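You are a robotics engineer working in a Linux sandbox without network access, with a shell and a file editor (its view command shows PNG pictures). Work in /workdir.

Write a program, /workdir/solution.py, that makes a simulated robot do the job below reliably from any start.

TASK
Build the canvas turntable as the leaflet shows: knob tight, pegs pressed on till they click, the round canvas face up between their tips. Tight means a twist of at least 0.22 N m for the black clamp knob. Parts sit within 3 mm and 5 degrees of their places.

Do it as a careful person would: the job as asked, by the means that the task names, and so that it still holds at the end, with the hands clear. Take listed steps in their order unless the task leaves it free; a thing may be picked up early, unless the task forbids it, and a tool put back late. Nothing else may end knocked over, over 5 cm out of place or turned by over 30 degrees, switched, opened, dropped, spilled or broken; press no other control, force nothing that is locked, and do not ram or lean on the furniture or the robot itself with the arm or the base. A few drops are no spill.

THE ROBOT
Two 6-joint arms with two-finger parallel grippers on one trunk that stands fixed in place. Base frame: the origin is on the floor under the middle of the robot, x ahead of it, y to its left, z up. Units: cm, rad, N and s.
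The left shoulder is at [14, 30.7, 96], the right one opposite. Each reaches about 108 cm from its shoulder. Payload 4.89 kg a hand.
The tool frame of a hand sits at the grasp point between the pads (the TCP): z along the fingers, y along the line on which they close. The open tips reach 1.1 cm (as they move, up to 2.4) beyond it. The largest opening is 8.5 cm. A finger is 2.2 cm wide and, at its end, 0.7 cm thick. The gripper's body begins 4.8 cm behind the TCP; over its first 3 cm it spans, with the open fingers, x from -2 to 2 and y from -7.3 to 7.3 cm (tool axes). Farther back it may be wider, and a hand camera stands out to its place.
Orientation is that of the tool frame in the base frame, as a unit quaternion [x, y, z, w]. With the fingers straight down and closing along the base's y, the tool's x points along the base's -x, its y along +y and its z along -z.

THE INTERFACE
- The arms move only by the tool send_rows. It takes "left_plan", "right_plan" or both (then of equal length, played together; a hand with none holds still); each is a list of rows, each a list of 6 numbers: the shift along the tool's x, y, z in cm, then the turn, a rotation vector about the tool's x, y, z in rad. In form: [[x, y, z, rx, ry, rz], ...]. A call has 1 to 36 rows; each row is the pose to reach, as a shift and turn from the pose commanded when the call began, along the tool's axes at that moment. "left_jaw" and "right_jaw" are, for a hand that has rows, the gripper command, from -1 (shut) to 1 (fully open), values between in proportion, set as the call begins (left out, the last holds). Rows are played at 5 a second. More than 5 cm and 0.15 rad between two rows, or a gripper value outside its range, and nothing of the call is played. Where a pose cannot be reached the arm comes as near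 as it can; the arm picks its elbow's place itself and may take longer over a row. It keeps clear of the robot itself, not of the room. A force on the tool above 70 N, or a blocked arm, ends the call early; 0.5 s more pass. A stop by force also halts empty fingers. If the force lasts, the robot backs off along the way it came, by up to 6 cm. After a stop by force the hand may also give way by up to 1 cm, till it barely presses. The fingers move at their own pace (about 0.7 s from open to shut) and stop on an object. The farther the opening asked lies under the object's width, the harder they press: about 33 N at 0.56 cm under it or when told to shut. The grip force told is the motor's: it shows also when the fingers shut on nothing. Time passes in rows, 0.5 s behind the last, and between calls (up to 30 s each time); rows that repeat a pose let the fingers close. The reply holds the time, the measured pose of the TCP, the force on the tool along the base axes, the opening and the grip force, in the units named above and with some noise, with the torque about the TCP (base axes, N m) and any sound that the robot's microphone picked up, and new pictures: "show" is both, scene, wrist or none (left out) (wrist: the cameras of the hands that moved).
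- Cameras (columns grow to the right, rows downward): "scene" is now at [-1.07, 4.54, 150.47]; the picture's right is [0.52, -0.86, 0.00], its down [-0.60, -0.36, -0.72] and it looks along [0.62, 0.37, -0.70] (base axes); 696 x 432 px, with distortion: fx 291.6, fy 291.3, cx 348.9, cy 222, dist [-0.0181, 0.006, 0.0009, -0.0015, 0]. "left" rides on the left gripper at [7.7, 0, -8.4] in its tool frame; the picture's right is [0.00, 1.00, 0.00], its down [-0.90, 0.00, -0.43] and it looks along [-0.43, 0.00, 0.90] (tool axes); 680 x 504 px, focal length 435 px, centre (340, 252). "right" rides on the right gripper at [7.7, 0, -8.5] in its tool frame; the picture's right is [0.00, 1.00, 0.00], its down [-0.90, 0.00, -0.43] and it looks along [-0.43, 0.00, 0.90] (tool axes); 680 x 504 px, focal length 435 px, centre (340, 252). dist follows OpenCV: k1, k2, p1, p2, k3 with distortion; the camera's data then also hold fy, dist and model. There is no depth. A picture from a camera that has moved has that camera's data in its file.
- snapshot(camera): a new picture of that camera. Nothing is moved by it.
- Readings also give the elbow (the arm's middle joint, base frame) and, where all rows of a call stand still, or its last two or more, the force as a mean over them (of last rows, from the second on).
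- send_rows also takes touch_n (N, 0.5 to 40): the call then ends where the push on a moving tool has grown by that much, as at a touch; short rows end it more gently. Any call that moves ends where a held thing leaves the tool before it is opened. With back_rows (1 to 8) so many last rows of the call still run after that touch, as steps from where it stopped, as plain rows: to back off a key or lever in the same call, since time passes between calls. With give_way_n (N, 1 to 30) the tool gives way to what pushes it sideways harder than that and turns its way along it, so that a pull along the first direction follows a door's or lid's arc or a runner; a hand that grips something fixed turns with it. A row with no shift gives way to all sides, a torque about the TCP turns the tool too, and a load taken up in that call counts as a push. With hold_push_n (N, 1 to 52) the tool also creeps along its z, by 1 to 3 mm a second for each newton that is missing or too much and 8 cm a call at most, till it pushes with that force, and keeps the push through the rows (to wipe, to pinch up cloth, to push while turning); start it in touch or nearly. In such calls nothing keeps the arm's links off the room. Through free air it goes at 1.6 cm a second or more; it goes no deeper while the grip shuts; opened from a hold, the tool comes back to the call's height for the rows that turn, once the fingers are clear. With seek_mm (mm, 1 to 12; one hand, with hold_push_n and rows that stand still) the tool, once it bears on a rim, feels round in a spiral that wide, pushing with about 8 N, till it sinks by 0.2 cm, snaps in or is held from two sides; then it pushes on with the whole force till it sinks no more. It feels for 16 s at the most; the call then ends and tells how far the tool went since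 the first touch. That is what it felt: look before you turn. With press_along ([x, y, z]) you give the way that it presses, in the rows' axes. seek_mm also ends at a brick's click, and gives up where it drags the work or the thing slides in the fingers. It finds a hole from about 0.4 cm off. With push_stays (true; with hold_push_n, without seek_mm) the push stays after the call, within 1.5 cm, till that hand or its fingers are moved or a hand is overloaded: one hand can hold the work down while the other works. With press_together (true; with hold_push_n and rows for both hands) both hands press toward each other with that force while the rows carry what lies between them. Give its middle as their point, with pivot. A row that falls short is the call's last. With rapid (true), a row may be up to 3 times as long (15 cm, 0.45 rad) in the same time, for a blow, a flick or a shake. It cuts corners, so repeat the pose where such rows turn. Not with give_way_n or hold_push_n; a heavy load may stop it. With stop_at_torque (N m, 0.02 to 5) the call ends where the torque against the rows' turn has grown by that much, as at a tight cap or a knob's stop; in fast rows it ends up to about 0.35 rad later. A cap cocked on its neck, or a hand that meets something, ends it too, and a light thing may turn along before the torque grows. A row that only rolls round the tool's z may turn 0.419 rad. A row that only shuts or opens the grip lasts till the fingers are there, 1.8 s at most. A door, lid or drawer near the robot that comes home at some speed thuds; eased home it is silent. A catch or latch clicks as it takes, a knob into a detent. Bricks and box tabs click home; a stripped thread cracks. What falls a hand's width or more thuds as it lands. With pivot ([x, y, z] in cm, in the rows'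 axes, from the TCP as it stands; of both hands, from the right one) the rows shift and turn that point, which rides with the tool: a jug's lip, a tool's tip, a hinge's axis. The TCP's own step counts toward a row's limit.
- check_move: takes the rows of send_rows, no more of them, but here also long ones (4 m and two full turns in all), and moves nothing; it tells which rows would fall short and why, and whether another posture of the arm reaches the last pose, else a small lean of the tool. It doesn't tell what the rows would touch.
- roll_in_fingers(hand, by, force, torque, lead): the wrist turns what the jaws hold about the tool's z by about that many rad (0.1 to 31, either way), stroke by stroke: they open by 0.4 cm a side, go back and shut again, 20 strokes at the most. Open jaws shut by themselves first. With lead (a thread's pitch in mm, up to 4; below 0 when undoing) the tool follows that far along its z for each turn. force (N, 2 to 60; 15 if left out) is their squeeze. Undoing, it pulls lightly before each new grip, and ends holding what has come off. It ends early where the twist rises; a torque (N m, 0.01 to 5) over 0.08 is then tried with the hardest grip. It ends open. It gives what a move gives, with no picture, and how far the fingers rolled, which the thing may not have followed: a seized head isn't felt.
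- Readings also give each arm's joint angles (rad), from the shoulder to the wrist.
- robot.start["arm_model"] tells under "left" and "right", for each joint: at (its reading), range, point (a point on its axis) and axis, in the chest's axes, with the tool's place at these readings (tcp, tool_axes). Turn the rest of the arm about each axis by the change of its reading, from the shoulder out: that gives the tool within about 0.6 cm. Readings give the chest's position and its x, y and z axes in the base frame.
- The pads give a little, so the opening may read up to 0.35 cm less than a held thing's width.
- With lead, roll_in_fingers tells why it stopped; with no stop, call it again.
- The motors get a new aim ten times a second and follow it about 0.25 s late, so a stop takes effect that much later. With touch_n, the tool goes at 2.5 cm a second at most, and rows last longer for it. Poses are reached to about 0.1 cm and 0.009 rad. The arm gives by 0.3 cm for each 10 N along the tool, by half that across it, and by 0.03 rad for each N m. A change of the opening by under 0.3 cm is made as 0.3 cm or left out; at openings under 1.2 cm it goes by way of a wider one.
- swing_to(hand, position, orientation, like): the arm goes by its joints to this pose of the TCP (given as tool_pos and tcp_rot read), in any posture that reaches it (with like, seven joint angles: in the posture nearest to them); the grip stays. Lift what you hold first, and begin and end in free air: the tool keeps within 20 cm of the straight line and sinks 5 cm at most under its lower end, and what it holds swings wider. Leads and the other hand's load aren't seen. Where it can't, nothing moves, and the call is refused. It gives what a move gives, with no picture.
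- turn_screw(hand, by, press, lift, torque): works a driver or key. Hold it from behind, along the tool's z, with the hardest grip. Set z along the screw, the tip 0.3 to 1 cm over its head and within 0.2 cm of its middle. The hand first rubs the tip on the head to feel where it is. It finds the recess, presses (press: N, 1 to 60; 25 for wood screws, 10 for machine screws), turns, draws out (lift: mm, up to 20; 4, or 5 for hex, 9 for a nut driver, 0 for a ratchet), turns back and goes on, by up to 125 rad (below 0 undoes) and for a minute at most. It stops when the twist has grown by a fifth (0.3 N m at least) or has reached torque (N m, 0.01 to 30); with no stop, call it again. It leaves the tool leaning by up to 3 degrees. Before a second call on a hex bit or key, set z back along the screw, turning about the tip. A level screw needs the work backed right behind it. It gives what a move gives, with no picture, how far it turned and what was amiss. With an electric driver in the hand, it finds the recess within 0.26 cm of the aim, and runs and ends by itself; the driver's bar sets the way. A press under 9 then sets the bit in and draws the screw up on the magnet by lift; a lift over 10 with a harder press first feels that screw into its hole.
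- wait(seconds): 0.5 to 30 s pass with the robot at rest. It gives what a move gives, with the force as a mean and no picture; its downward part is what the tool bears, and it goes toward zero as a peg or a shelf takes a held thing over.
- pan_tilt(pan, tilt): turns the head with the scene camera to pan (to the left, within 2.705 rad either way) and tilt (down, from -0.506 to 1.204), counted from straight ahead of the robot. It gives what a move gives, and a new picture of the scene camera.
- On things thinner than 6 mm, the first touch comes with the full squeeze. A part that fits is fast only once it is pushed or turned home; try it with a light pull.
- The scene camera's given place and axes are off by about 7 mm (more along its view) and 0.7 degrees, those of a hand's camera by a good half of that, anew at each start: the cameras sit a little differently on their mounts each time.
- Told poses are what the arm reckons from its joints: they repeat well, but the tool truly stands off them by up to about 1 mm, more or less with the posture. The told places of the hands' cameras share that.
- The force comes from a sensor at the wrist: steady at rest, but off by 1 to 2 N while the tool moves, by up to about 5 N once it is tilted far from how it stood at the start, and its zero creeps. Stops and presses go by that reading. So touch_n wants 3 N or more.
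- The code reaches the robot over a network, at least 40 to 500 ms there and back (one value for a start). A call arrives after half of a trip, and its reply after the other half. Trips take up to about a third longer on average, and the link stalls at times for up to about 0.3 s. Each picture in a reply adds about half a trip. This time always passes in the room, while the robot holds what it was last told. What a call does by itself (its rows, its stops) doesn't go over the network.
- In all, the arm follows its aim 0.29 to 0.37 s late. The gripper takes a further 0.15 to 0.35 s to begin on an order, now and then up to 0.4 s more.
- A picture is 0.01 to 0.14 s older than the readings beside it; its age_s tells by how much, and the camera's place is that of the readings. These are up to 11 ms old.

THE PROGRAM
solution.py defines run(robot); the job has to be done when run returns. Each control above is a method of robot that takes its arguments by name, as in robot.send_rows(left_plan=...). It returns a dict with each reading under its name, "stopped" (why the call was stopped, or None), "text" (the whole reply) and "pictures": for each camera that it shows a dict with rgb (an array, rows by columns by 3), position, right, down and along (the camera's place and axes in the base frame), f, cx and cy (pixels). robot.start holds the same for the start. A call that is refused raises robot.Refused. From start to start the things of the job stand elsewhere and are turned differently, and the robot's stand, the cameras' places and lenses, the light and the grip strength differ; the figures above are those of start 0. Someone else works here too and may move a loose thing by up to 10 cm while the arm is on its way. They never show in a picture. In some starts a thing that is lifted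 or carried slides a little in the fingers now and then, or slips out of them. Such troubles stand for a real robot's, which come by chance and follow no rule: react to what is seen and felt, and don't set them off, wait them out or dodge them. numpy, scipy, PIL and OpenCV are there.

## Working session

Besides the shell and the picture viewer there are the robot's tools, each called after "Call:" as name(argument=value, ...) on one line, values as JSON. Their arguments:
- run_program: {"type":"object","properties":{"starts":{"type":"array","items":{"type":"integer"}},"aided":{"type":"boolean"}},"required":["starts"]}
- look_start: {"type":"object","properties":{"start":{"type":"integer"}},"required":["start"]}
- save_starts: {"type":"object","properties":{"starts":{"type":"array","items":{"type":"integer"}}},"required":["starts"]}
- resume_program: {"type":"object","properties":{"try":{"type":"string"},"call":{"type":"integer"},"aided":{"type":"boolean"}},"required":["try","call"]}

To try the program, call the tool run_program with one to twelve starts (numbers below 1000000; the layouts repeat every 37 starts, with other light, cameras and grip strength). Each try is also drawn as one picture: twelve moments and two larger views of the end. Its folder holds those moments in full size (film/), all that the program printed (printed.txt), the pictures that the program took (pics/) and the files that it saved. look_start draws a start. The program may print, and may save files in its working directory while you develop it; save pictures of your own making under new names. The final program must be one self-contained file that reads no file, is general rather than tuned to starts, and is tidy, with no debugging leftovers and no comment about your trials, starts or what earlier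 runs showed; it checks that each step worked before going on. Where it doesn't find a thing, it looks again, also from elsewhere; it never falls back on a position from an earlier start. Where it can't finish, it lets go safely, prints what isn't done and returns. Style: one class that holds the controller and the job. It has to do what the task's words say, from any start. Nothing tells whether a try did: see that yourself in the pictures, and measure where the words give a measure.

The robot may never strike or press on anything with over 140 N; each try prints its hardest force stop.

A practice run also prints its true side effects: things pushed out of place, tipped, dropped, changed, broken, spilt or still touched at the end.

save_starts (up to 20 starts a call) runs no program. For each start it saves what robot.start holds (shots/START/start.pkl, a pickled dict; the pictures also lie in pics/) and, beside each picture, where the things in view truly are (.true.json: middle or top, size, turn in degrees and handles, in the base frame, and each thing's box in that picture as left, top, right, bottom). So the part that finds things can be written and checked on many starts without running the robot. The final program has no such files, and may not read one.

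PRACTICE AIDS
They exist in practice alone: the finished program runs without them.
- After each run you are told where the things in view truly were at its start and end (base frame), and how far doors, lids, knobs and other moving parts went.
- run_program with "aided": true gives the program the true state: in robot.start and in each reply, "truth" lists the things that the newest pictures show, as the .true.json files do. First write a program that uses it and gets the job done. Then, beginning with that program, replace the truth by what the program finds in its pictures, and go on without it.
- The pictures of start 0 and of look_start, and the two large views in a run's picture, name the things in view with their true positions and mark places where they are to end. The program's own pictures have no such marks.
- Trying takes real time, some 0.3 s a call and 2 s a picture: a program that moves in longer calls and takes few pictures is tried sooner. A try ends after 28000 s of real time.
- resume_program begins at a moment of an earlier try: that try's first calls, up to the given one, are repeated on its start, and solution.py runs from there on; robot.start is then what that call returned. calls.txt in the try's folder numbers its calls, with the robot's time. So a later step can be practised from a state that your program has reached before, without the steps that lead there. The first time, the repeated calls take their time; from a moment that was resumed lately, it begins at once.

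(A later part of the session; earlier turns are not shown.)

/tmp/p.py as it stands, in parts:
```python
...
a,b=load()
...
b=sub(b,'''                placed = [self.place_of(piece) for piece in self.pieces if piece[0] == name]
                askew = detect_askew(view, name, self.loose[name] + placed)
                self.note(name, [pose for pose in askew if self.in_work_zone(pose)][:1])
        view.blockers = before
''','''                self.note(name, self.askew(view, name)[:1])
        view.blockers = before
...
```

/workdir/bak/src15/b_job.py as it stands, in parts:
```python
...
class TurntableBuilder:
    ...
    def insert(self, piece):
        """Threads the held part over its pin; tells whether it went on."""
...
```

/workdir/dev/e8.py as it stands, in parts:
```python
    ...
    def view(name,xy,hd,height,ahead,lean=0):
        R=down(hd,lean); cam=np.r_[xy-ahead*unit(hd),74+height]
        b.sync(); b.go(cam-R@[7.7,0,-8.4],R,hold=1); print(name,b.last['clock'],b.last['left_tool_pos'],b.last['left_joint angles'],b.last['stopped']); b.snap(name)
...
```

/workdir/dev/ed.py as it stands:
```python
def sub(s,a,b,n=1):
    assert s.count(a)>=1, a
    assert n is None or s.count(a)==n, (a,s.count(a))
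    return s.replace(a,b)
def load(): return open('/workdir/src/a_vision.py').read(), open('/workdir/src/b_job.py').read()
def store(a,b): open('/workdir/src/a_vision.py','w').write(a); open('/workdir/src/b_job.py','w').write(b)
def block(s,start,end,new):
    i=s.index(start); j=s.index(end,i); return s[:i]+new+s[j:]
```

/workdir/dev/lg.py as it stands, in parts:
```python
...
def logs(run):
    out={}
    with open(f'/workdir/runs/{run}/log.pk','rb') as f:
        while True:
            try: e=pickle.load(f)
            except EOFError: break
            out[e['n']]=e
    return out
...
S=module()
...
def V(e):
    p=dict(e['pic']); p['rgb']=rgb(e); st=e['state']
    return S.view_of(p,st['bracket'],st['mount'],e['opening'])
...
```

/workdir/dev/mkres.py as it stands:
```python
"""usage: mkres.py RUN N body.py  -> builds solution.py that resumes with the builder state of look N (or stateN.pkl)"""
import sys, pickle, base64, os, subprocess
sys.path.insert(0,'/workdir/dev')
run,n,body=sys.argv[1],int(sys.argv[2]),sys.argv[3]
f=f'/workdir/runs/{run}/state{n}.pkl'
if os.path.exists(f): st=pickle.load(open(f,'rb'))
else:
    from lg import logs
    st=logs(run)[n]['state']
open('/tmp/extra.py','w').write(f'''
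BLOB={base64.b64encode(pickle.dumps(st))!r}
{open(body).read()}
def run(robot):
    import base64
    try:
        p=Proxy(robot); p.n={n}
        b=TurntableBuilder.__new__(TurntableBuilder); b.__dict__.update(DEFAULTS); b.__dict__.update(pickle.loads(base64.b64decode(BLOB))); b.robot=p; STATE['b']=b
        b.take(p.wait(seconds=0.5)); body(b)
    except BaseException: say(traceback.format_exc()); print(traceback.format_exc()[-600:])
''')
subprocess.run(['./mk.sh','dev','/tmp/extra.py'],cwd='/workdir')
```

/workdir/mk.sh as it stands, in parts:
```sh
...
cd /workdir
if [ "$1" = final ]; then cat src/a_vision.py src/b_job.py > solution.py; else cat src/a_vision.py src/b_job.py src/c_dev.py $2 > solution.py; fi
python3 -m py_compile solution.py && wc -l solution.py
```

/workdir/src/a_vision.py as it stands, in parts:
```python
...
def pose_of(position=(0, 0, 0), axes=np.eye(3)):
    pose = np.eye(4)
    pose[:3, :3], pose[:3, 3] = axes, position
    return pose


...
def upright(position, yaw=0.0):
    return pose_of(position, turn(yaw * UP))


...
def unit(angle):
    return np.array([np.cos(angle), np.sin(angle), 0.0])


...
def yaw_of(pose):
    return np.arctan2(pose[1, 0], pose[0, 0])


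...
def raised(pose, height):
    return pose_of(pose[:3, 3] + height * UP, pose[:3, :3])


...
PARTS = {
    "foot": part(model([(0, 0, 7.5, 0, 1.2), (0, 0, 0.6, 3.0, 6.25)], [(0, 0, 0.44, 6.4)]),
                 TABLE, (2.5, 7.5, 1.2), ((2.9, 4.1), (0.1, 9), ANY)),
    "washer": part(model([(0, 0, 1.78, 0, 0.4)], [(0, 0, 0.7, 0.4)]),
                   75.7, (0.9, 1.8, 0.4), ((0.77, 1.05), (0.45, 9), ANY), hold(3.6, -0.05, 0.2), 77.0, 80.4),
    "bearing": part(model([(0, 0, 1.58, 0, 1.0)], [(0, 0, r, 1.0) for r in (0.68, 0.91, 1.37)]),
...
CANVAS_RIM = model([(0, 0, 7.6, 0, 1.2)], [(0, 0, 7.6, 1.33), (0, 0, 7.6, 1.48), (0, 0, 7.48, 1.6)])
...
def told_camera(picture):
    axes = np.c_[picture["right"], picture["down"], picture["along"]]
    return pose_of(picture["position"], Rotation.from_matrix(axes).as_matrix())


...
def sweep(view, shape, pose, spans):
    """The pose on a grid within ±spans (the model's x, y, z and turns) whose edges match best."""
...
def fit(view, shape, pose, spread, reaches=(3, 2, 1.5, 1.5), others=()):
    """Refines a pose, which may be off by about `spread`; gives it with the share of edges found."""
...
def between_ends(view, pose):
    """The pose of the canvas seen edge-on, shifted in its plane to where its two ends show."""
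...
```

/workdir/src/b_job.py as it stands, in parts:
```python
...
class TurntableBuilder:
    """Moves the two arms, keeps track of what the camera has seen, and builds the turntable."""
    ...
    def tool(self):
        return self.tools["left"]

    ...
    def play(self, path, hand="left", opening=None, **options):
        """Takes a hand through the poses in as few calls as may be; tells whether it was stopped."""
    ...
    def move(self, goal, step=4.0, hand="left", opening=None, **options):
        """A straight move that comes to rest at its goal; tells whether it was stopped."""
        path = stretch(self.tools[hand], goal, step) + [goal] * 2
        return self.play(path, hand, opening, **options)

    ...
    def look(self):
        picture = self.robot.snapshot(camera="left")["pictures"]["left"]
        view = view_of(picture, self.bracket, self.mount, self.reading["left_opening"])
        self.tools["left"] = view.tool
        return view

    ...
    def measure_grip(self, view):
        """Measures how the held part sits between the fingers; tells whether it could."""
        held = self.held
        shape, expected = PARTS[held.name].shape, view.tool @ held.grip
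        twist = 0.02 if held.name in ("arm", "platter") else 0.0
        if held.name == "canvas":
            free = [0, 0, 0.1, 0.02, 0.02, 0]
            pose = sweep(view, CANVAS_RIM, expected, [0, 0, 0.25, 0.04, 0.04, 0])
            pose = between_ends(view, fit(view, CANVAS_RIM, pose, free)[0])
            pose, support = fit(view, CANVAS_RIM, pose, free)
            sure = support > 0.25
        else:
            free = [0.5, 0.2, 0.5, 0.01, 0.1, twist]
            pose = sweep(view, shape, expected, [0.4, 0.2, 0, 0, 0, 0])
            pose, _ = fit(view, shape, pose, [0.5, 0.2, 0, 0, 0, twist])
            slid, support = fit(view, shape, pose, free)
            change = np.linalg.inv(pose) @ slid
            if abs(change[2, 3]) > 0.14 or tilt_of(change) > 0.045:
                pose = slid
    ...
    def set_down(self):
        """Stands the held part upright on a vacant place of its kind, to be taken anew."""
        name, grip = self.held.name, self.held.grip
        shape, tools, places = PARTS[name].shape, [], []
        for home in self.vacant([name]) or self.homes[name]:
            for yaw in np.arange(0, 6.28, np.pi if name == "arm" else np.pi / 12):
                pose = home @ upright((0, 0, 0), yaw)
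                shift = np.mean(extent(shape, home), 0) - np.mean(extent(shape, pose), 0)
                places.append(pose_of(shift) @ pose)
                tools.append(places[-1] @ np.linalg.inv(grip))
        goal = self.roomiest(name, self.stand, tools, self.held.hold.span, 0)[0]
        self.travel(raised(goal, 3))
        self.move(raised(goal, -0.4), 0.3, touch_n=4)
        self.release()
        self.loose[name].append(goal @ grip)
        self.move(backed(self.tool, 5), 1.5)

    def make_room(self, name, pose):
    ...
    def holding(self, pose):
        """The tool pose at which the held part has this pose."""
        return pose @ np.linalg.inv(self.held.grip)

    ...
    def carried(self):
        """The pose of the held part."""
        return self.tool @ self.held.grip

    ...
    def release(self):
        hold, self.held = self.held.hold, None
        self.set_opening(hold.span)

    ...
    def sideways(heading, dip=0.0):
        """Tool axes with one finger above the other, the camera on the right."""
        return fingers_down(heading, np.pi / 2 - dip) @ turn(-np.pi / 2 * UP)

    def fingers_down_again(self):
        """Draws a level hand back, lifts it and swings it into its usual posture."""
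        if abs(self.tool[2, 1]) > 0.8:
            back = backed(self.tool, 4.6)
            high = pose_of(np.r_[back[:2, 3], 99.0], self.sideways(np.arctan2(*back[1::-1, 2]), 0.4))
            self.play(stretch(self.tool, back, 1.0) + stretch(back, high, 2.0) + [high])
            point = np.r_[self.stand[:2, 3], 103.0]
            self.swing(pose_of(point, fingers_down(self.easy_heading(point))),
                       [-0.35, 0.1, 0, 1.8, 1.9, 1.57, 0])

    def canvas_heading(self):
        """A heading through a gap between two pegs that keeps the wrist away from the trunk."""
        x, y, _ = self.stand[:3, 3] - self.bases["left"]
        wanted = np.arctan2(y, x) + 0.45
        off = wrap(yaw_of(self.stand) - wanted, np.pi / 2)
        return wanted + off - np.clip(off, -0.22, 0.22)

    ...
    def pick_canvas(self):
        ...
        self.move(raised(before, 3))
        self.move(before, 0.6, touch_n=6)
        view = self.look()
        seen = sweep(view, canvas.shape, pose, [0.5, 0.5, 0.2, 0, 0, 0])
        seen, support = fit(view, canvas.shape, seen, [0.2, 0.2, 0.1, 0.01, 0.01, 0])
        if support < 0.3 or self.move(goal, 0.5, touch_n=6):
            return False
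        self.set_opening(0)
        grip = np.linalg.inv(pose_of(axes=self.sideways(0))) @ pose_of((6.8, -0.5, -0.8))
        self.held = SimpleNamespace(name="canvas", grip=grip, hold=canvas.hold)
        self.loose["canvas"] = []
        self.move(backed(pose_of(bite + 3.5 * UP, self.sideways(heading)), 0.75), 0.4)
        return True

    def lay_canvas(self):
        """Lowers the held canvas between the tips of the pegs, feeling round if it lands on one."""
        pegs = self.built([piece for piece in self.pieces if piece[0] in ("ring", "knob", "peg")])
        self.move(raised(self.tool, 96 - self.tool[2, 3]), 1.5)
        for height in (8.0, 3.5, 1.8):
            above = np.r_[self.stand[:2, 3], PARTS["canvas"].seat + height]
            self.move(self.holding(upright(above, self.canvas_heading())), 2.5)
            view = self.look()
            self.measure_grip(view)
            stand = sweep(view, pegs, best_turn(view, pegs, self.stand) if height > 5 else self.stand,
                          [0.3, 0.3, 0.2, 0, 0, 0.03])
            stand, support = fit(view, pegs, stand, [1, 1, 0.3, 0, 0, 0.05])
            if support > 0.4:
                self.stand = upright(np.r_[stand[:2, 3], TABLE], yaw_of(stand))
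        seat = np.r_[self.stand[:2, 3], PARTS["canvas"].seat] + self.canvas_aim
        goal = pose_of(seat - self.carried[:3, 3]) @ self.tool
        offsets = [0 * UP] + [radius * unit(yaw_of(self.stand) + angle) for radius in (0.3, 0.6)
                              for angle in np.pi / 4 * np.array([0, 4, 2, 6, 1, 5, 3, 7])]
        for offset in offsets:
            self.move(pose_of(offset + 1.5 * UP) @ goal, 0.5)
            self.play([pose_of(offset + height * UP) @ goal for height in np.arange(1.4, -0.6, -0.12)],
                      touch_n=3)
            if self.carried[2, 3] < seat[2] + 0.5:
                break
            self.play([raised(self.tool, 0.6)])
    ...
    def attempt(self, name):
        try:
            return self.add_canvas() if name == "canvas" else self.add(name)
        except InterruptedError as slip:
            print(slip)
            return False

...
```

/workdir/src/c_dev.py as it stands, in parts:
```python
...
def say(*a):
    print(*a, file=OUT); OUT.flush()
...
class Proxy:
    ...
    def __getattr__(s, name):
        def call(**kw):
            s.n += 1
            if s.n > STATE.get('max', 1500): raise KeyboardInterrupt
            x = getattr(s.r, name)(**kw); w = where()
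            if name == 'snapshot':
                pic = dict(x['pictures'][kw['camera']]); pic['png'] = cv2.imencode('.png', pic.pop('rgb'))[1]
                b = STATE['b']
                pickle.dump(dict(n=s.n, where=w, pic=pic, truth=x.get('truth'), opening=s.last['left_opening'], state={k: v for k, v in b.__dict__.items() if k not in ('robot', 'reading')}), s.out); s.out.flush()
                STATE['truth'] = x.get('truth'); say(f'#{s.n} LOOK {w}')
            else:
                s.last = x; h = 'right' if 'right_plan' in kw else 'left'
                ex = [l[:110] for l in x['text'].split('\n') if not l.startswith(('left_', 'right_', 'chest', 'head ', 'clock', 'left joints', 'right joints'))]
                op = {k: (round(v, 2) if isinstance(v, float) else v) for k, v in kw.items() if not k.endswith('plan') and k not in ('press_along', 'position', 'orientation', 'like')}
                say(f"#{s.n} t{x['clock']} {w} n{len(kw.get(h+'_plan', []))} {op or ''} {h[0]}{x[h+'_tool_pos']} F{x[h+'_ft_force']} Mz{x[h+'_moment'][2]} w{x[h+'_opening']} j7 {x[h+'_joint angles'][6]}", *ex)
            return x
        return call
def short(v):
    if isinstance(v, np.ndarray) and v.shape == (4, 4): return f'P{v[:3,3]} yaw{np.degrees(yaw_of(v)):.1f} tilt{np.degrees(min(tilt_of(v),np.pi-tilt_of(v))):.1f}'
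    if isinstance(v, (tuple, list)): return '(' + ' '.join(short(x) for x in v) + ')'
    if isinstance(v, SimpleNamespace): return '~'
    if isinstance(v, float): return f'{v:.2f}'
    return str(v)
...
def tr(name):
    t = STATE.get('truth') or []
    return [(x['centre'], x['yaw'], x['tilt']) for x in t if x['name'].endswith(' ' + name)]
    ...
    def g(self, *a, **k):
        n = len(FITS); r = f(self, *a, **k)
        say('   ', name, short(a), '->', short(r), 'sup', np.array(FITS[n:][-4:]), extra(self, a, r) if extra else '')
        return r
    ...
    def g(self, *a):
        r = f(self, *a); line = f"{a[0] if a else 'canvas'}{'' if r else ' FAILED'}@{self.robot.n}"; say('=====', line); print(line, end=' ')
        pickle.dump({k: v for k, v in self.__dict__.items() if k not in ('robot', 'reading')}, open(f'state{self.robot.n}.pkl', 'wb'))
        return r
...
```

```bash
cd /workdir; cat > dev/c9.py <<'E'
import sys,glob,os; sys.path.insert(0,'/workdir/dev')
from lg import *
def T(e,n): return [np.array(x['centre']) for x in e['truth'] or [] if x['name'].endswith(' '+n)]
for run in sorted(os.listdir('runs')):
    if run[:3] not in ('012','013','014','016','017') or not os.path.exists(f'runs/{run}/log.pk'): continue
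    try: L=logs(run)
    except Exception as x: continue
    ks=sorted(L); top=None; pegs=None
    for i,k in enumerate(ks):
        e=L[k]; st=e['state']
        p=[x for x in T(e,'peg') if x[2]>83]
        if len(p)==4: pegs=np.mean(p,0)
        if 'lay_canvas' in e['where'] and i+1<len(ks):
            nxt=L[ks[i+1]]['state']
            if 'lay_canvas' not in L[ks[i-1]]['where']: print(run,'top stand err',(st['stand'][:2,3]-pegs[:2]), end='  ')
            if st['held'] is None: continue
            v=V(e); b=S.TurntableBuilder.__new__(S.TurntableBuilder); b.__dict__.update(st); b.held.hold=S.PARTS['canvas'].hold
            b.measure_grip(v); c=v.tool@b.held.grip; g=b.held.grip
            ct=T(e,'canvas')
            print(f"\n    #{k} stand err {nxt['stand'][:2,3]-pegs[:2]} canvas err {c[:3,3]+(0,0,.8)-ct[0] if ct else None} y {g[1,3]:.2f} tilt {np.degrees(g[:3,2])[::2]}",end='')
            if 'lay_canvas' not in L[ks[i+1]]['where']: print()
E
python3 dev/c9.py 2>&1 | tail -130
```

```text
016_start45 top stand err [0.01 0.12]  
    #315 stand err [-0.14  0.02] canvas err [-0.12  0.11 -0.09] y 1.01 tilt [-0.07  0.9 ]
    #317 stand err [-0.09  0.01] canvas err [-0.13  0.11 -0.08] y 1.00 tilt [-0.03  0.84]
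    #319 stand err [-0.06  0.03] canvas err [-0.04  0.12 -0.03] y 1.00 tilt [-0.    0.82]
016_start49 top stand err [-0.16 -0.05]  
    #323 stand err [-0.24 -0.11] canvas err [-0.23 -0.1  -0.04] y 0.63 tilt [0.51 0.09]
    #325 stand err [-0.28 -0.18] canvas err [-0.05 -0.07 -0.02] y 0.64 tilt [0.43 0.08]
    #327 stand err [-0.27 -0.15] canvas err [-0.17 -0.1  -0.01] y 0.63 tilt [0.57 0.12]
016_start51 top stand err [0.07 0.09]  
    #348 stand err [0.02 0.1 ] canvas err [ 0.04  0.19 -0.01] y 0.83 tilt [0.4  0.23]
    #350 stand err [-0.03  0.02] canvas err [0.13 0.19 0.05] y 0.84 tilt [0.43 0.31]
    #352 stand err [-0.02  0.03] canvas err [0.03 0.14 0.08] y 0.82 tilt [0.61 0.28]
016_start51 top stand err [0.15 0.1 ]  
    #384 stand err [0.02 0.08] canvas err [ 0.13  0.22 -0.03] y 0.85 tilt [0.33 0.36]
    #386 stand err [-0.05  0.01] canvas err [0.07 0.09 0.02] y 0.85 tilt [0.44 0.32]
    #388 stand err [-0.04  0.01] canvas err [-0.01  0.05  0.05] y 0.84 tilt [0.65 0.34]
017_start51 top stand err [0.09 0.11]  
    #309 stand err [0.08 0.17] canvas err [-0.04  0.02 -0.04] y 0.83 tilt [0.62 0.31]
    #311 stand err [-0.05  0.08] canvas err [-0.    0.1   0.15] y 0.67 tilt [ 1.53 -0.54]
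    #313 stand err [-0.    0.07] canvas err [0.1  0.02 0.19] y 0.67 tilt [ 1.56 -0.54]
017_start51 top stand err [0.08 0.04]  
    #405 stand err [-0.08 -0.01] canvas err [-0.06 -0.02 -0.02] y 0.88 tilt [0.   0.59]
    #407 stand err [-0.06 -0.04] canvas err [ 0.04  0.1  -0.  ] y 0.89 tilt [0.02 0.69]
    #409 stand err [ 0.   -0.03] canvas err [-0.01  0.03 -0.09] y 0.90 tilt [0.02 0.79]
017_start51 top stand err [0.17 0.08]  
    #434 stand err [-0.09  0.06] canvas err [0.02 0.01 0.02] y 0.83 tilt [0.59 0.29]
    #436 stand err [-0.09  0.01] canvas err [0.06 0.1  0.18] y 0.68 tilt [ 1.51 -0.54]
    #438 stand err [-0.03  0.01] canvas err [-0.01  0.06  0.17] y 0.67 tilt [ 1.6  -0.48]
```

```bash
cd /workdir; ls runs/017_start51; tail -22 runs/017_start51/calls.txt | cut -c1-400
```

```text
calls.txt
film
film.png
log.pk
pics
printed.txt
solution.py
state232.pkl
state253.pkl
state274.pkl
state296.pkl
state370.pkl
state417.pkl
state449.pkl
trace.txt
428 931.5 s snapshot
429 935.1 s send_rows
430 936.8 s send_rows
431 939.8 s send_rows
432 942.1 s send_rows
433 943.7 s send_rows
434 944.0 s snapshot
435 946.2 s send_rows
436 946.6 s snapshot
437 948.5 s send_rows
438 948.8 s snapshot
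439 950.7 s send_rows
440 954.0 s send_rows
441 955.3 s send_rows
442 956.6 s send_rows
443 958.1 s send_rows
444 959.4 s send_rows
445 961.0 s send_rows
446 964.5 s send_rows
447 969.2 s swing_to
448 971.2 s send_rows
449 971.5 s snapshot
```

```bash
cd /workdir; cp -r src bak/src17; python3 - <<'E'
import sys; sys.path.insert(0,'dev')
from ed import *
a,b=load()
b=block(b,'''            free = [0, 0, 0.1, 0.02, 0.02, 0]''','''            sure = support > 0.25''','''            free = [0, 0, 0.1, 0.005, 0.005, 0]
            flat = view.tool @ self.canvas_grip(held.grip[:3, 3])
            pose = sweep(view, CANVAS_RIM, flat, [0, 0, 0.25, 0.008, 0.008, 0])
            pose = between_ends(view, fit(view, CANVAS_RIM, pose, free)[0])
            pose, support = fit(view, CANVAS_RIM, pose, free)
''')
b=sub(b,'''        grip = np.linalg.inv(pose_of(axes=self.sideways(0))) @ pose_of((6.8, -0.5, -0.8))
        self.held = SimpleNamespace(name="canvas", grip=grip, hold=canvas.hold)
''','''        self.held = SimpleNamespace(name="canvas", grip=self.canvas_grip((0.5, 0, 6.8)), hold=canvas.hold)
''')
b=sub(b,'''    def fingers_down_again(self):''','''    def canvas_grip(self, middle):
        """The canvas's pose in the tool, flat between the pads, with its middle about here."""
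        return pose_of((middle[0], 0.8, middle[2]), self.sideways(0).T)

    def fingers_down_again(self):''')
store(a,b)
E
cat > dev/c10.py <<'E'
import sys,glob,os; sys.path.insert(0,'/workdir/dev')
from lg import *
print(np.linalg.inv(S.pose_of(axes=S.TurntableBuilder.sideways(0))) @ S.pose_of((6.8, -0.5, -0.8)))
def T(e,n): return [np.array(x['centre']) for x in e['truth'] or [] if x['name'].endswith(' '+n)]
for run in sorted(os.listdir('runs')):
    if run[:3] not in ('012','013','014','016','017') or not os.path.exists(f'runs/{run}/log.pk'): continue
    try: L=logs(run)
    except Exception as x: continue
    for k,e in L.items():
        st=e['state']
        if st.get('held') is not None and st['held'].name=='canvas':
            v=V(e); b=S.TurntableBuilder.__new__(S.TurntableBuilder); b.__dict__.update(st); b.held.hold=S.PARTS['canvas'].hold
            ok=b.measure_grip(v); c=v.tool@b.held.grip; g=b.held.grip
            ct=T(e,'canvas')
            print(f"{run} #{k} {ok} canvas err {c[:3,3]+(0,0,.8)-ct[0] if ct else None} grip {g[:3,3]} tilt {np.degrees(g[:3,2])[::2]}")
E
python3 dev/c10.py 2>&1 | tail -70
```

```text
[[-0.  -1.  -0.   0.5]
 [-0.   0.  -1.   0.8]
 [ 1.   0.  -0.   6.8]
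 [ 0.   0.   0.   1. ]]
014_start39 #325 True canvas err [-0.2  -0.05  0.17] grip [-0.18  0.62  6.61] tilt [ 0.4  -0.49]
014_start39 #327 True canvas err [-0.14  0.06  0.06] grip [-0.26  0.67  6.66] tilt [ 0.28 -0.18]
014_start39 #329 True canvas err [0.13 0.79 0.04] grip [-0.86  0.7   7.07] tilt [-0.07  0.13]
014_start39 #331 True canvas err [-0.12  0.14  0.17] grip [-0.27  0.58  6.67] tilt [ 0.93 -0.54]
014_start40 #336 True canvas err [ 0.11 -0.03 -0.14] grip [0.   0.86 6.53] tilt [-0.18  0.47]
014_start40 #338 True canvas err [ 0.35  0.41 -0.06] grip [-0.31  0.79  6.78] tilt [-0.24  0.16]
014_start40 #340 True canvas err [ 0.27  0.38 -0.04] grip [-0.3   0.8   6.77] tilt [-0.22  0.17]
014_start40 #342 True canvas err [ 0.28  0.3  -0.06] grip [-0.31  0.82  6.78] tilt [-0.26  0.35]
014_start44 #451 True canvas err [-0.1   0.13 -0.13] grip [0.   1.02 6.5 ] tilt [-0.38  0.13]
014_start44 #453 True canvas err [-0.09  0.25  0.04] grip [-0.09  0.89  6.59] tilt [-0.3  -0.04]
014_start44 #455 True canvas err [0.34 1.01 0.02] grip [-0.77  0.94  7.07] tilt [-0.5  -0.22]
014_start44 #457 True canvas err [-0.01  0.27 -0.05] grip [-0.08  1.02  6.57] tilt [-0.31  0.12]
014_start45 #322 True canvas err [-0.1   0.06 -0.06] grip [-0.03  0.95  6.56] tilt [-0.28  0.3 ]
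014_start45 #324 True canvas err [-0.12  0.14 -0.05] grip [-0.11  0.96  6.61] tilt [-0.25  0.37]
014_start45 #326 True canvas err [-0.06  0.2  -0.02] grip [-0.11  0.93  6.63] tilt [-0.2   0.19]
014_start45 #328 True canvas err [-0.05  0.2   0.08] grip [-0.12  0.88  6.61] tilt [0.33 0.  ]
014_start46 #339 True canvas err [-0.06  0.06 -0.02] grip [-0.01  0.9   6.84] tilt [-0.12 -0.01]
014_start46 #341 True canvas err [-0.08  0.11 -0.01] grip [-0.05  0.91  6.88] tilt [-0.02  0.07]
014_start46 #343 True canvas err [-0.02  0.06 -0.07] grip [-0.02  0.98  6.83] tilt [-0.28  0.6 ]
014_start46 #345 True canvas err [-0.05  0.08 -0.09] grip [-0.01  0.98  6.83] tilt [-0.23  0.61]
014_start47 #359 True canvas err [-0.01 -0.02 -0.14] grip [-0.08  0.9   6.81] tilt [-0.2   0.13]
014_start47 #361 True canvas err [-0.08  0.11 -0.14] grip [-0.15  0.95  6.75] tilt [-0.33  0.46]
014_start47 #363 True canvas err [-0.17  0.05 -0.08] grip [-0.15  0.91  6.61] tilt [-0.1   0.19]
014_start47 #365 True canvas err [ 0.1   0.44 -0.11] grip [-0.47  0.9   6.96] tilt [-0.22  0.14]
014_start50 #331 True canvas err [-0.11  0.06 -0.08] grip [-0.14  0.95  6.63] tilt [-0.17  0.34]
014_start50 #333 True canvas err [-0.13  0.1  -0.07] grip [-0.14  0.96  6.62] tilt [-0.14  0.46]
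014_start50 #335 True canvas err [0.32 0.99 0.02] grip [-0.94  0.84  7.17] tilt [-0.39 -0.02]
014_start50 #337 True canvas err [0.35 1.03 0.07] grip [-0.95  0.82  7.21] tilt [-0.41 -0.14]
016_start45 #315 True canvas err [-0.11  0.13 -0.06] grip [0.42 0.98 6.94] tilt [0.01 0.67]
016_start45 #317 True canvas err [-0.12  0.12 -0.06] grip [0.42 0.98 6.95] tilt [0.02 0.75]
016_start45 #319 True canvas err [-0.03  0.13 -0.02] grip [0.43 0.99 6.94] tilt [0.02 0.77]
016_start49 #323 True canvas err [-0.23 -0.1  -0.04] grip [0.51 0.63 7.03] tilt [0.51 0.09]
016_start49 #325 True canvas err [-0.05 -0.07 -0.02] grip [0.51 0.64 7.15] tilt [0.44 0.08]
016_start49 #327 True canvas err [-0.17 -0.1  -0.02] grip [0.51 0.63 7.03] tilt [0.56 0.12]
016_start51 #348 True canvas err [ 0.05  0.19 -0.01] grip [0.31 0.83 6.9 ] tilt [0.41 0.25]
016_start51 #350 True canvas err [0.14 0.21 0.05] grip [0.31 0.85 6.89] tilt [0.39 0.41]
016_start51 #352 True canvas err [0.03 0.14 0.08] grip [0.32 0.82 6.88] tilt [0.6  0.31]
016_start51 #384 True canvas err [ 0.13  0.22 -0.03] grip [0.21 0.85 7.01] tilt [0.33 0.39]
016_start51 #386 True canvas err [0.07 0.09 0.03] grip [0.31 0.84 6.94] tilt [0.55 0.28]
016_start51 #388 True canvas err [-0.01  0.05  0.02] grip [0.38 0.86 6.89] tilt [0.45 0.47]
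017_start51 #309 True canvas err [-0.05  0.01 -0.1 ] grip [0.52 0.89 6.82] tilt [0.3  0.64]
017_start51 #311 True canvas err [-0.04  0.06 -0.  ] grip [0.52 0.83 6.83] tilt [0.68 0.32]
017_start51 #313 True canvas err [ 0.08 -0.02  0.03] grip [0.51 0.83 6.85] tilt [0.67 0.35]
017_start51 #405 True canvas err [-0.06 -0.02 -0.02] grip [0.36 0.87 6.96] tilt [0.01 0.57]
017_start51 #407 True canvas err [0.04 0.11 0.  ] grip [0.35 0.88 6.96] tilt [0.02 0.64]
017_start51 #409 True canvas err [-0.02  0.   -0.08] grip [0.37 0.89 6.95] tilt [0.08 0.68]
017_start51 #434 True canvas err [ 0.02 -0.    0.02] grip [0.38 0.83 6.82] tilt [0.58 0.31]
017_start51 #436 True canvas err [0.06 0.08 0.03] grip [0.37 0.83 6.83] tilt [0.62 0.29]
017_start51 #438 True canvas err [-0.01  0.05  0.01] grip [0.38 0.83 6.85] tilt [0.68 0.31]
```

```bash
cd /workdir; python3 - <<'E'
import sys; sys.path.insert(0,'dev')
from ed import *
a,b=load()
b=block(b,'''        goal = pose_of(seat - self.carried[:3, 3]) @ self.tool
''','''        self.release()
        self.fingers_down_again()

    def add_canvas''','''        spots = [seat] + [seat + radius * unit(yaw_of(self.stand) + angle) for radius in (0.3, 0.6)
                          for angle in np.pi / 4 * np.array([0, 4, 2, 6, 1, 5, 3, 7])]
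        heights = []
        for spot in spots:
            heights.append(self.land_canvas(spot))
            if heights[-1] < 0.55:
                break
        else:
            spot = spots[np.argmin(heights)]
            self.land_canvas(spot)
        for _ in range(4):
            error = (spot - self.carried[:3, 3]) * (1, 1, 0)
            if np.linalg.norm(error) < 0.05:
                break
            self.play([pose_of(error) @ self.tool] * 2)
''')
b=sub(b,'''    def lay_canvas(self):''','''    def land_canvas(self, spot):
        """Lowers the held canvas to a spot till it touches; gives how high it stays above it."""
        goal = self.holding(upright(spot, self.canvas_heading()))
        self.play([raised(self.tool, max(goal[2, 3] + 1.5 - self.tool[2, 3], 0))])
        self.move(raised(goal, 1.5), 0.5)
        self.play([raised(goal, height) for height in np.arange(1.4, -0.6, -0.12)], touch_n=3)
        return self.carried[2, 3] - spot[2]

    def lay_canvas(self):''')
store(a,b)
c=open('src/c_dev.py').read()
c=sub(c,'''j7 {x[h+'_joint angles'][6]}", *ex)
''','''j7 {x[h+'_joint angles'][6]}", *ex)
                b = STATE.get('b')
                if b and b.held and b.held.name == 'canvas':
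                    p = pose_of(x['left_tool_pos'], Rotation.from_quat(x['left_tcp_rot']).as_matrix()) @ b.held.grip
                    say('      carried', short(p), 'stand', b.stand[:2, 3])
''')
open('src/c_dev.py','w').write(c)
E
cat > /tmp/body.py <<'E'
_rel = TurntableBuilder.release
def rel(self):
    self.look(); say('   before release', tr('canvas'), short(self.carried))
    _rel(self)
    self.look(); say('   after release', tr('canvas'))
TurntableBuilder.release = rel
def body(b):
    b.to_do.pop(0)
    for _ in range(3):
        b.attempt('canvas'); b.canvas_aim *= 0; b.lost = b.stand; b.loose['canvas'] = []
E
python3 dev/mkres.py 017_start51 296 /tmp/body.py
```

```text
1668 solution.py
```

Call:
resume_program(try="017_start51", call=296, aided=true)

```text
start 51: the program ran to its end; ended at 839 s after 92 calls; force stops 0; side effects: none; picture: runs/018_start51/film.png
truly, at the start (base frame, cm): turntable foot middle [61.7, 45.5, 77.2], turned -40.0 degrees; bronze thrust washer middle [43.5, 80.3, 75.9], turned -47.0 degrees; ball bearing middle [73.5, 34.6, 75.4], turned -49.0 degrees; aluminium platter middle [52.7, 72.1, 78.7], turned -27.0 degrees; purple turntable arm middle [32.7, 69.2, 76.6], turned 43.0 degrees; purple turntable arm middle [36.4, 65.3, 76.6], turned -137.0 degrees; purple turntable arm middle [40.1, 61.3, 76.6], turned -137.0 degrees; purple turntable arm middle [43.8, 57.4, 76.6], turned 43.0 degrees; yellow clamp ring middle [78.6, 28.7, 75.5], turned -49.0 degrees; round blank canvas middle [89.3, 36.2, 79.7], turned -49.0 degrees; black clamp knob middle [84.3, 22.0, 75.8], turned -49.0 degrees; orange canvas peg middle [68.4, 29.0, 77.2], turned -49.0 degrees; orange canvas peg middle [71.9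, 24.9, 77.2], turned -49.0 degrees; orange canvas peg middle [75.4, 20.8, 77.2], turned -49.0 degrees; orange canvas peg middle [78.9, 16.7, 77.2], turned -49.0 degrees; arm board middle [44.4, 69.1, 75.4], turned -47.0 degrees
truly, at the end (base frame, cm): turntable foot middle [61.7, 45.5, 77.2], turned -40.0 degrees; aluminium platter middle [61.7, 45.4, 81.4], turned -36.0 degrees; purple turntable arm middle [57.1, 48.8, 82.1], turned 144.0 degrees; purple turntable arm middle [58.4, 40.8, 82.1], turned -124.0 degrees; round blank canvas middle [61.7, 45.2, 86.6], turned -60.0 degrees; orange canvas peg middle [66.5, 52.0, 84.4], turned 5.0 degrees; orange canvas peg middle [55.0, 50.3, 84.4], turned -83.0 degrees; orange canvas peg middle [56.9, 38.7, 84.4], turned 10.0 degrees; orange canvas peg middle [68.4, 40.5, 84.4], turned -78.0 degrees; canvas board middle [83.6, 31.3, 76.4], turned -49.0 degrees; turntable leaflet middle [89.1, 68.6, 87.3], turned -46.0 degrees
truly, parts that move: gold bottle lid turns from 0 (shut) to 150 (open) degrees: 0 at the start, 0 to 0 on the way, 0 at the end; berry bottle lid turns from 0 (shut) to 150 (open) degrees: 0 at the start, 0 to 0 on the way, 0 at the end
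canvas@325 canvas FAILED@357 canvas FAILED@388
```

```bash
cd /workdir; grep -v "LOOK" runs/018_start51/trace.txt | cut -c1-250 | grep -v "travel<\|swing<\|pick_canvas<" | sed 's/stopped in row.*//; s/<add_canvas<attempt//; s/<add_canvas//' | head -150
```

```text
#297 t654.0  n0 {'seconds': 0.5} l[67.87, 43.53, 94.77] F[0.3, -0.1, -0.9] Mz-0.03 w1.55 j7 -0.106
    find (canvas) -> P[89.42 36.25 78.9 ] yaw0.0 tilt0.0 sup [0.3  0.3  0.31 0.33] ([89.3, 36.2, 79.7], -49.0, 0)
      carried P[89.28 36.09 82.14] yaw35.2 tilt0.8 stand [61.79 45.56]
    pick_canvas () -> True sup [0.3  0.31 0.33 0.81] 
#308 t683.6 move<lay_canvas n11  l[83.44, 32.53, 96.01] F[-2.3, -1.0, -1.6] Mz-0.13 w1.55 j7 -1.557
      carried P[89.28 36.03 95.11] yaw35.2 tilt0.8 stand [61.79 45.56]
#309 t687.6 move<lay_canvas n15  l[55.24, 43.55, 94.53] F[-0.9, -1.0, -1.9] Mz0.06 w1.55 j7 -1.574
      carried P[61.75 45.57 93.71] yaw21.4 tilt0.2 stand [61.79 45.56]
    measure_grip (~) -> True sup [0.58 0.58] grip [0.46 0.86 6.83] tilt [0.4 0.5] at [61.88 45.45 93.55] true ([61.9, 45.4, 94.4], -63.0, 1)
#311 t690.2 move<lay_canvas n4  l[55.11, 43.7, 90.08] F[-1.7, -1.0, -1.0] Mz0.03 w1.55 j7 -1.564
      carried P[61.65 45.76 89.29] yaw21.4 tilt0.2 stand [61.79 45.62]
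    measure_grip (~) -> True sup [0.57 0.57] grip [0.47 0.88 6.82] tilt [0.4 0.6] at [61.76 45.58 89.18] true ([61.7, 45.6, 90.0], -63.0, 1)
#313 t692.4 move<lay_canvas n3  l[55.07, 43.55, 88.36] F[-1.4, -0.7, -1.2] Mz0.0 w1.55 j7 -1.567
      carried P[61.58 45.68 87.57] yaw22.1 tilt0.1 stand [61.68 45.49]
    measure_grip (~) -> True sup [0.59 0.55] grip [0.44 0.82 6.87] tilt [0.7 0.3] at [61.74 45.56 87.55] true ([61.7, 45.5, 88.3], -63.0, 0)
#315 t694.2 land_canvas<lay_canvas n1  l[55.07, 43.55, 88.36] F[-1.9, -0.9, -1.5] Mz-0.01 w1.55 j7 -1.567
      carried P[61.61 45.73 87.62] yaw22.1 tilt0.5 stand [61.69 45.5 ]
#316 t695.8 move<land_canvas<lay_canvas n3  l[55.18, 43.26, 87.98] F[-1.3, -1.0, -1.5] Mz0.03 w1.55 j7 -1.557
      carried P[61.71 45.46 87.2 ] yaw22.4 tilt0.2 stand [61.69 45.5 ]
#317 t699.4 land_canvas<lay_canvas n17 {'touch_n': 3} l[55.19, 43.37, 86.74] F[-1.6, -0.5, 0.5] Mz0.02 w1.55 j7 -1.566 
      carried P[61.71 45.59 85.98] yaw22.5 tilt0.3 stand [61.69 45.5 ]
#318 t700.8 lay_canvas n2  l[55.14, 43.27, 86.77] F[-2.0, 0.3, -0.4] Mz0.14 w1.55 j7 -1.567
      carried P[61.65 45.51 86.  ] yaw22.7 tilt0.5 stand [61.69 45.5 ]
   before release [([61.8, 45.3, 86.7], -62.0, 1)] P[61.8  45.34 85.93] yaw22.7 tilt0.4
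#320 t703.0 set_opening<release<lay_canvas n1 {'left_jaw': -0.29} l[55.13, 43.22, 86.74] F[-1.6, -0.8, -0.7] Mz-0.01 w2.95 j7 -1.562
   after release [([61.7, 45.2, 86.6], -62.0, 0)]
#322 t707.2 fingers_down_again<lay_canvas n13  l[50.83, 41.52, 99.05] F[-0.8, -1.2, -0.9] Mz0.06 w2.95 j7 -1.494
    canvas_offset () -> [-0.   -0.21  0.  ] sup [0.67 0.62] ([([61.7, 45.2, 86.6], -62.0, 0)], [([66.6, 52.0, 84.4], 5.0, 2), ([55.1, 50.4, 84.4], -83.0, 1), ([56.9, 38.7, 84.4], 10.0, 0), ([68.3, 40.5, 84.4], -78.0, 1)])
===== canvas@325
    find (canvas) -> P[61.88 45.24 85.7 ] yaw0.3 tilt0.0 sup [0.71 0.74 0.69 0.7 ] ([61.7, 45.2, 86.6], -62.0, 0)
    canvas_offset () -> [-0.   -0.23  0.  ] sup [0.65 0.64] ([([61.7, 45.2, 86.6], -62.0, 0)], [([66.6, 52.0, 84.4], 5.0, 2), ([55.1, 50.4, 84.4], -83.0, 1), ([56.9, 38.7, 84.4], 10.0, 0), ([68.3, 40.5, 84.4], -78.0, 1)])
      carried P[61.6  45.17 88.94] yaw21.1 tilt1.2 stand [61.92 45.46]
    pick_canvas () -> True sup [0.7  0.65 0.64 0.58] 
#340 t749.4 move<lay_canvas n7  l[55.05, 43.13, 95.98] F[-1.6, -0.9, -1.9] Mz0.0 w1.55 j7 -1.569
      carried P[61.56 45.1  95.04] yaw21.1 tilt1.2 stand [61.92 45.46]
#341 t751.0 move<lay_canvas n3  l[55.44, 43.47, 94.49] F[-1.3, -1.1, -1.3] Mz0.05 w1.55 j7 -1.569
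      carried P[61.96 45.45 93.69] yaw21.1 tilt0.0 stand [61.92 45.46]
    measure_grip (~) -> True sup [0.54 0.58] grip [0.37 0.83 6.81] tilt [0.6 0.3] at [62.05 45.43 93.55] true ([62.0, 45.4, 94.4], -62.0, 1)
#343 t753.5 move<lay_canvas n4  l[55.08, 43.55, 90.11] F[-1.1, -1.0, -1.3] Mz0.05 w1.55 j7 -1.567
      carried P[61.57 45.66 89.35] yaw21.1 tilt0.4 stand [61.7  45.51]
    measure_grip (~) -> True sup [0.57 0.57] grip [0.37 0.83 6.81] tilt [0.7 0.3] at [61.69 45.49 89.25] true ([61.7, 45.4, 90.0], -62.0, 0)
#345 t755.7 move<lay_canvas n3  l[55.1, 43.43, 88.42] F[-1.5, -1.4, -1.5] Mz0.08 w1.55 j7 -1.562
      carried P[61.55 45.65 87.59] yaw22.1 tilt0.4 stand [61.7  45.46]
    measure_grip (~) -> True sup [0.58 0.57] grip [0.37 0.83 6.82] tilt [0.7 0.4] at [61.69 45.45 87.5 ] true ([61.7, 45.4, 88.3], -61.0, 1)
#347 t757.6 land_canvas<lay_canvas n1  l[55.1, 43.43, 88.43] F[-1.1, -1.4, -1.3] Mz0.1 w1.55 j7 -1.562
      carried P[61.56 45.65 87.6 ] yaw22.1 tilt0.4 stand [61.68 45.41]
#348 t759.3 move<land_canvas<lay_canvas n4  l[55.32, 43.17, 87.96] F[-1.3, -0.9, -1.6] Mz0.03 w1.55 j7 -1.559
      carried P[61.79 45.38 87.19] yaw22.1 tilt0.2 stand [61.68 45.41]
#349 t763.0 land_canvas<lay_canvas n17 {'touch_n': 3} l[55.17, 43.24, 86.73] F[-1.5, -0.9, -0.2] Mz0.05 w1.55 j7 -1.562 
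      carried P[61.64 45.46 86.  ] yaw22.1 tilt0.5 stand [61.68 45.41]
#350 t764.3 lay_canvas n2  l[55.21, 43.19, 86.74] F[-2.6, 0.0, 0.2] Mz0.13 w1.55 j7 -1.562
      carried P[61.67 45.44 86.  ] yaw22.4 tilt0.3 stand [61.68 45.41]
   before release [([61.8, 45.2, 86.7], -61.0, 1)] P[61.78 45.22 85.88] yaw22.3 tilt0.4
#352 t766.5 set_opening<release<lay_canvas n1 {'left_jaw': -0.29} l[55.22, 43.13, 86.68] F[-1.4, -1.0, -0.5] Mz0.02 w2.95 j7 -1.557
   after release [([61.7, 45.2, 86.6], -61.0, 0)]
#354 t770.6 fingers_down_again<lay_canvas n13  l[50.88, 41.39, 99.09] F[-1.1, -1.1, -0.9] Mz0.02 w2.95 j7 -1.494
    canvas_offset () -> [ 0.05 -0.28  0.  ] sup [0.66 0.6 ] ([([61.7, 45.2, 86.6], -61.0, 0)], [([66.5, 52.0, 84.4], 5.0, 3), ([55.0, 50.3, 84.4], -83.0, 1), ([56.9, 38.7, 84.4], 10.0, 1), ([68.4, 40.5, 84.4], -78.0, 1)])
===== canvas FAILED@357
    find (canvas) -> P[61.91 45.19 85.7 ] yaw0.0 tilt0.0 sup [0.68 0.69 0.69 0.68] ([61.7, 45.2, 86.6], -61.0, 0)
    canvas_offset () -> [-0.   -0.27  0.  ] sup [0.7  0.63] ([([61.7, 45.2, 86.6], -61.0, 0)], [([66.5, 52.0, 84.4], 5.0, 3), ([55.0, 50.3, 84.4], -83.0, 1), ([56.9, 38.7, 84.4], 10.0, 1), ([68.4, 40.5, 84.4], -78.0, 1)])
      carried P[61.68 45.05 88.93] yaw21.1 tilt0.9 stand [61.9  45.41]
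    pick_canvas () -> True sup [0.68 0.7  0.63 0.7 ] 
#372 t812.2 move<lay_canvas n7  l[55.17, 43.11, 95.98] F[-1.5, -1.0, -1.9] Mz0.02 w1.55 j7 -1.571
      carried P[61.68 45.09 95.07] yaw21.1 tilt0.9 stand [61.9  45.41]
#373 t813.7 move<lay_canvas n3  l[55.42, 43.34, 94.46] F[-1.7, -0.7, -1.6] Mz-0.03 w1.55 j7 -1.567
      carried P[61.92 45.38 93.63] yaw21.7 tilt0.3 stand [61.9  45.41]
    measure_grip (~) -> True sup [0.56 0.59] grip [0.44 0.85 6.88] tilt [0.5 0.4] at [62.1  45.29 93.53] true ([62.1, 45.3, 94.3], -60.0, 1)
#375 t816.2 move<lay_canvas n4  l[54.97, 43.56, 90.13] F[-1.3, -1.1, -1.4] Mz0.06 w1.55 j7 -1.564
      carried P[61.55 45.64 89.33] yaw21.2 tilt0.1 stand [61.67 45.44]
    measure_grip (~) -> True sup [0.59 0.59] grip [0.44 0.87 6.88] tilt [0.4 0.5] at [61.64 45.46 89.25] true ([61.6, 45.4, 90.1], -61.0, 0)
#377 t818.4 move<lay_canvas n3  l[55.03, 43.38, 88.29] F[-1.4, -1.1, -1.1] Mz0.04 w1.55 j7 -1.567
      carried P[61.58 45.53 87.48] yaw21.9 tilt0.2 stand [61.66 45.37]
    measure_grip (~) -> True sup [0.59 0.58] grip [0.43 0.83 6.9 ] tilt [0.7 0.3] at [61.71 45.38 87.47] true ([61.7, 45.3, 88.2], -60.0, 0)
#379 t820.1 land_canvas<lay_canvas n1  l[55.03, 43.37, 88.31] F[-1.6, -0.8, -1.6] Mz-0.01 w1.55 j7 -1.567
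      carried P[61.61 45.53 87.54] yaw21.8 tilt0.4 stand [61.65 45.39]
#380 t821.6 move<land_canvas<lay_canvas n3  l[55.11, 43.23, 87.98] F[-1.6, -1.3, -1.3] Mz0.04 w1.55 j7 -1.555
      carried P[61.67 45.44 87.18] yaw22.3 tilt0.3 stand [61.65 45.39]
#381 t825.2 land_canvas<lay_canvas n17 {'touch_n': 3} l[55.07, 43.19, 86.72] F[-1.4, -0.9, 0.6] Mz0.01 w1.55 j7 -1.566 
      carried P[61.63 45.42 85.98] yaw22.4 tilt0.5 stand [61.65 45.39]
   before release [([61.7, 45.2, 86.7], -60.0, 0)] P[61.74 45.25 85.9 ] yaw22.3 tilt0.5
#383 t827.3 set_opening<release<lay_canvas n1 {'left_jaw': -0.29} l[55.06, 43.2, 86.73] F[-1.5, -1.2, -1.0] Mz0.04 w2.95 j7 -1.567
   after release [([61.7, 45.2, 86.6], -60.0, 0)]
#385 t831.5 fingers_down_again<lay_canvas n13  l[50.84, 41.48, 99.06] F[-1.1, -0.2, -1.3] Mz-0.09 w2.95 j7 -1.496
    canvas_offset () -> [ 0.03 -0.27  0.  ] sup [0.69 0.6 ] ([([61.7, 45.2, 86.6], -60.0, 0)], [([66.5, 52.0, 84.4], 5.0, 2), ([55.0, 50.3, 84.4], -83.0, 1), ([56.9, 38.7, 84.4], 10.0, 1), ([68.4, 40.5, 84.4], -78.0, 1)])
===== canvas FAILED@388
```

```bash
cd /workdir; cat > dev/c11.py <<'E'
import sys,glob,os; sys.path.insert(0,'/workdir/dev')
from lg import *
from scipy.spatial.transform import Rotation
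for run in sys.argv[1:]:
    L=logs(run)
    for k,e in list(L.items())[-14:]:
        st=e['state']; p=e['pic']
        t=S.told_camera(p)@np.linalg.inv(st['bracket']); d=np.linalg.inv(st['tools']['left'])@t
        print(run,k,e['where'][:25],d[:3,3],np.degrees(Rotation.from_matrix(d[:3,:3]).as_rotvec()), p.get('age_s'))
    print(st['bracket'], {k:v for k,v in p.items() if k!='png'})
E
python3 dev/c11.py 018_start51 016_start45
```

```text
018_start51 346 lay_canvas<add_canvas<att [0.22 0.1  0.04] [ 0.05  0.06 -0.06] 0.035
018_start51 351 lay_canvas<add_canvas<att [0.22 0.12 0.02] [ 0.05  0.12 -0.01] 0.028
018_start51 353 lay_canvas<add_canvas<att [0.16 0.09 0.05] [0.1  0.05 0.02] 0.018
018_start51 357 canvas_offset<add_canvas< [ 0.03 -0.01 -0.01] [ 0.04 -0.1  -0.05] 0.041
018_start51 359 overlook<find<pick_canvas [ 0.01 -0.1   0.02] [0.05 0.   0.06] 0.039
018_start51 361 find<pick_canvas<add_canv [ 0.01 -0.02 -0.  ] [ 0.11  0.1  -0.09] 0.024
018_start51 363 canvas_offset<pick_canvas [ 0.02 -0.01  0.01] [ 0.02  0.   -0.06] 0.031
018_start51 368 pick_canvas<add_canvas<at [0.21 0.09 0.08] [0.05 0.02 0.01] 0.026
018_start51 374 lay_canvas<add_canvas<att [0.22 0.07 0.05] [ 0.15 -0.03 -0.06] 0.024
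018_start51 376 lay_canvas<add_canvas<att [0.19 0.07 0.02] [ 0.06  0.01 -0.08] 0.027
018_start51 378 lay_canvas<add_canvas<att [0.19 0.06 0.03] [ 0.14  0.01 -0.05] 0.038
018_start51 382 lay_canvas<add_canvas<att [0.19 0.08 0.04] [-0.04  0.02 -0.01] 0.031
018_start51 384 lay_canvas<add_canvas<att [0.19 0.09 0.04] [ 0.1   0.1  -0.08] 0.032
018_start51 388 canvas_offset<add_canvas< [ 0.01  0.01 -0.02] [-0.05 -0.06 -0.02] 0.028
[[ 0.   -0.9  -0.43  7.51]
 [ 1.    0.    0.    0.01]
 [ 0.   -0.43  0.9  -8.37]
 [ 0.    0.    0.    1.  ]] {'position': array([ 58.83,  44.86, 117.62]), 'right': array([-0.17,  0.99,  0.  ]), 'down': array([0.96, 0.16, 0.24]), 'along': array([ 0.24,  0.04, -0.97]), 'f': 435.4, 'cx': 340.0, 'cy': 252.0, 'age_s': 0.028}
016_start45 269 thread<add<attempt [-0.03  0.    0.02] [ 0.04  0.06 -0.04] 0.049
016_start45 279 seated<add<attempt [-0.02 -0.   -0.01] [0.08 0.   0.  ] 0.049
016_start45 281 find<grasp<add [ 0.03  0.   -0.  ] [ 0.03  0.04 -0.05] 0.043
016_start45 283 grasp<add<attempt [ 0.02 -0.    0.02] [ 0.02  0.03 -0.03] 0.019
016_start45 287 add<attempt [ 0.03 -0.02  0.01] [ 0.09  0.01 -0.02] 0.026
016_start45 289 look_at_turntable<thread< [-0.04  0.    0.02] [0.03 0.09 0.03] 0.05
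016_start45 291 thread<add<attempt [-0.01  0.01 -0.02] [0.04 0.04 0.08] 0.025
016_start45 302 seated<add<attempt [-0.02  0.02  0.02] [ 0.11  0.03 -0.07] 0.019
016_start45 304 find<pick_canvas<add_canv [-0.03  0.03  0.01] [ 0.1  -0.04  0.  ] 0.025
016_start45 309 pick_canvas<add_canvas<at [-0.15 -0.06  0.  ] [-0.04  0.09 -0.05] 0.046
016_start45 315 lay_canvas<add_canvas<att [-0.17 -0.   -0.05] [0.04 0.01 0.01] 0.021
016_start45 317 lay_canvas<add_canvas<att [-0.15 -0.01 -0.06] [-0.06  0.06 -0.11] 0.024
016_start45 319 lay_canvas<add_canvas<att [-0.16  0.   -0.04] [-0.    0.05 -0.12] 0.039
016_start45 326 seated<add_canvas<attempt [-0.04 -0.   -0.01] [ 0.11 -0.02  0.03] 0.025
[[ 0.   -0.9  -0.43  7.72]
 [ 1.    0.    0.    0.13]
 [ 0.   -0.43  0.9  -8.35]
 [ 0.    0.    0.    1.  ]] {'position': array([ 61.25,  48.87, 107.65]), 'right': array([-0.2 ,  0.98,  0.  ]), 'down': array([0.88, 0.18, 0.44]), 'along': array([ 0.43,  0.09, -0.9 ]), 'f': 435.4, 'cx': 340.0, 'cy': 252.0, 'age_s': 0.025}
```

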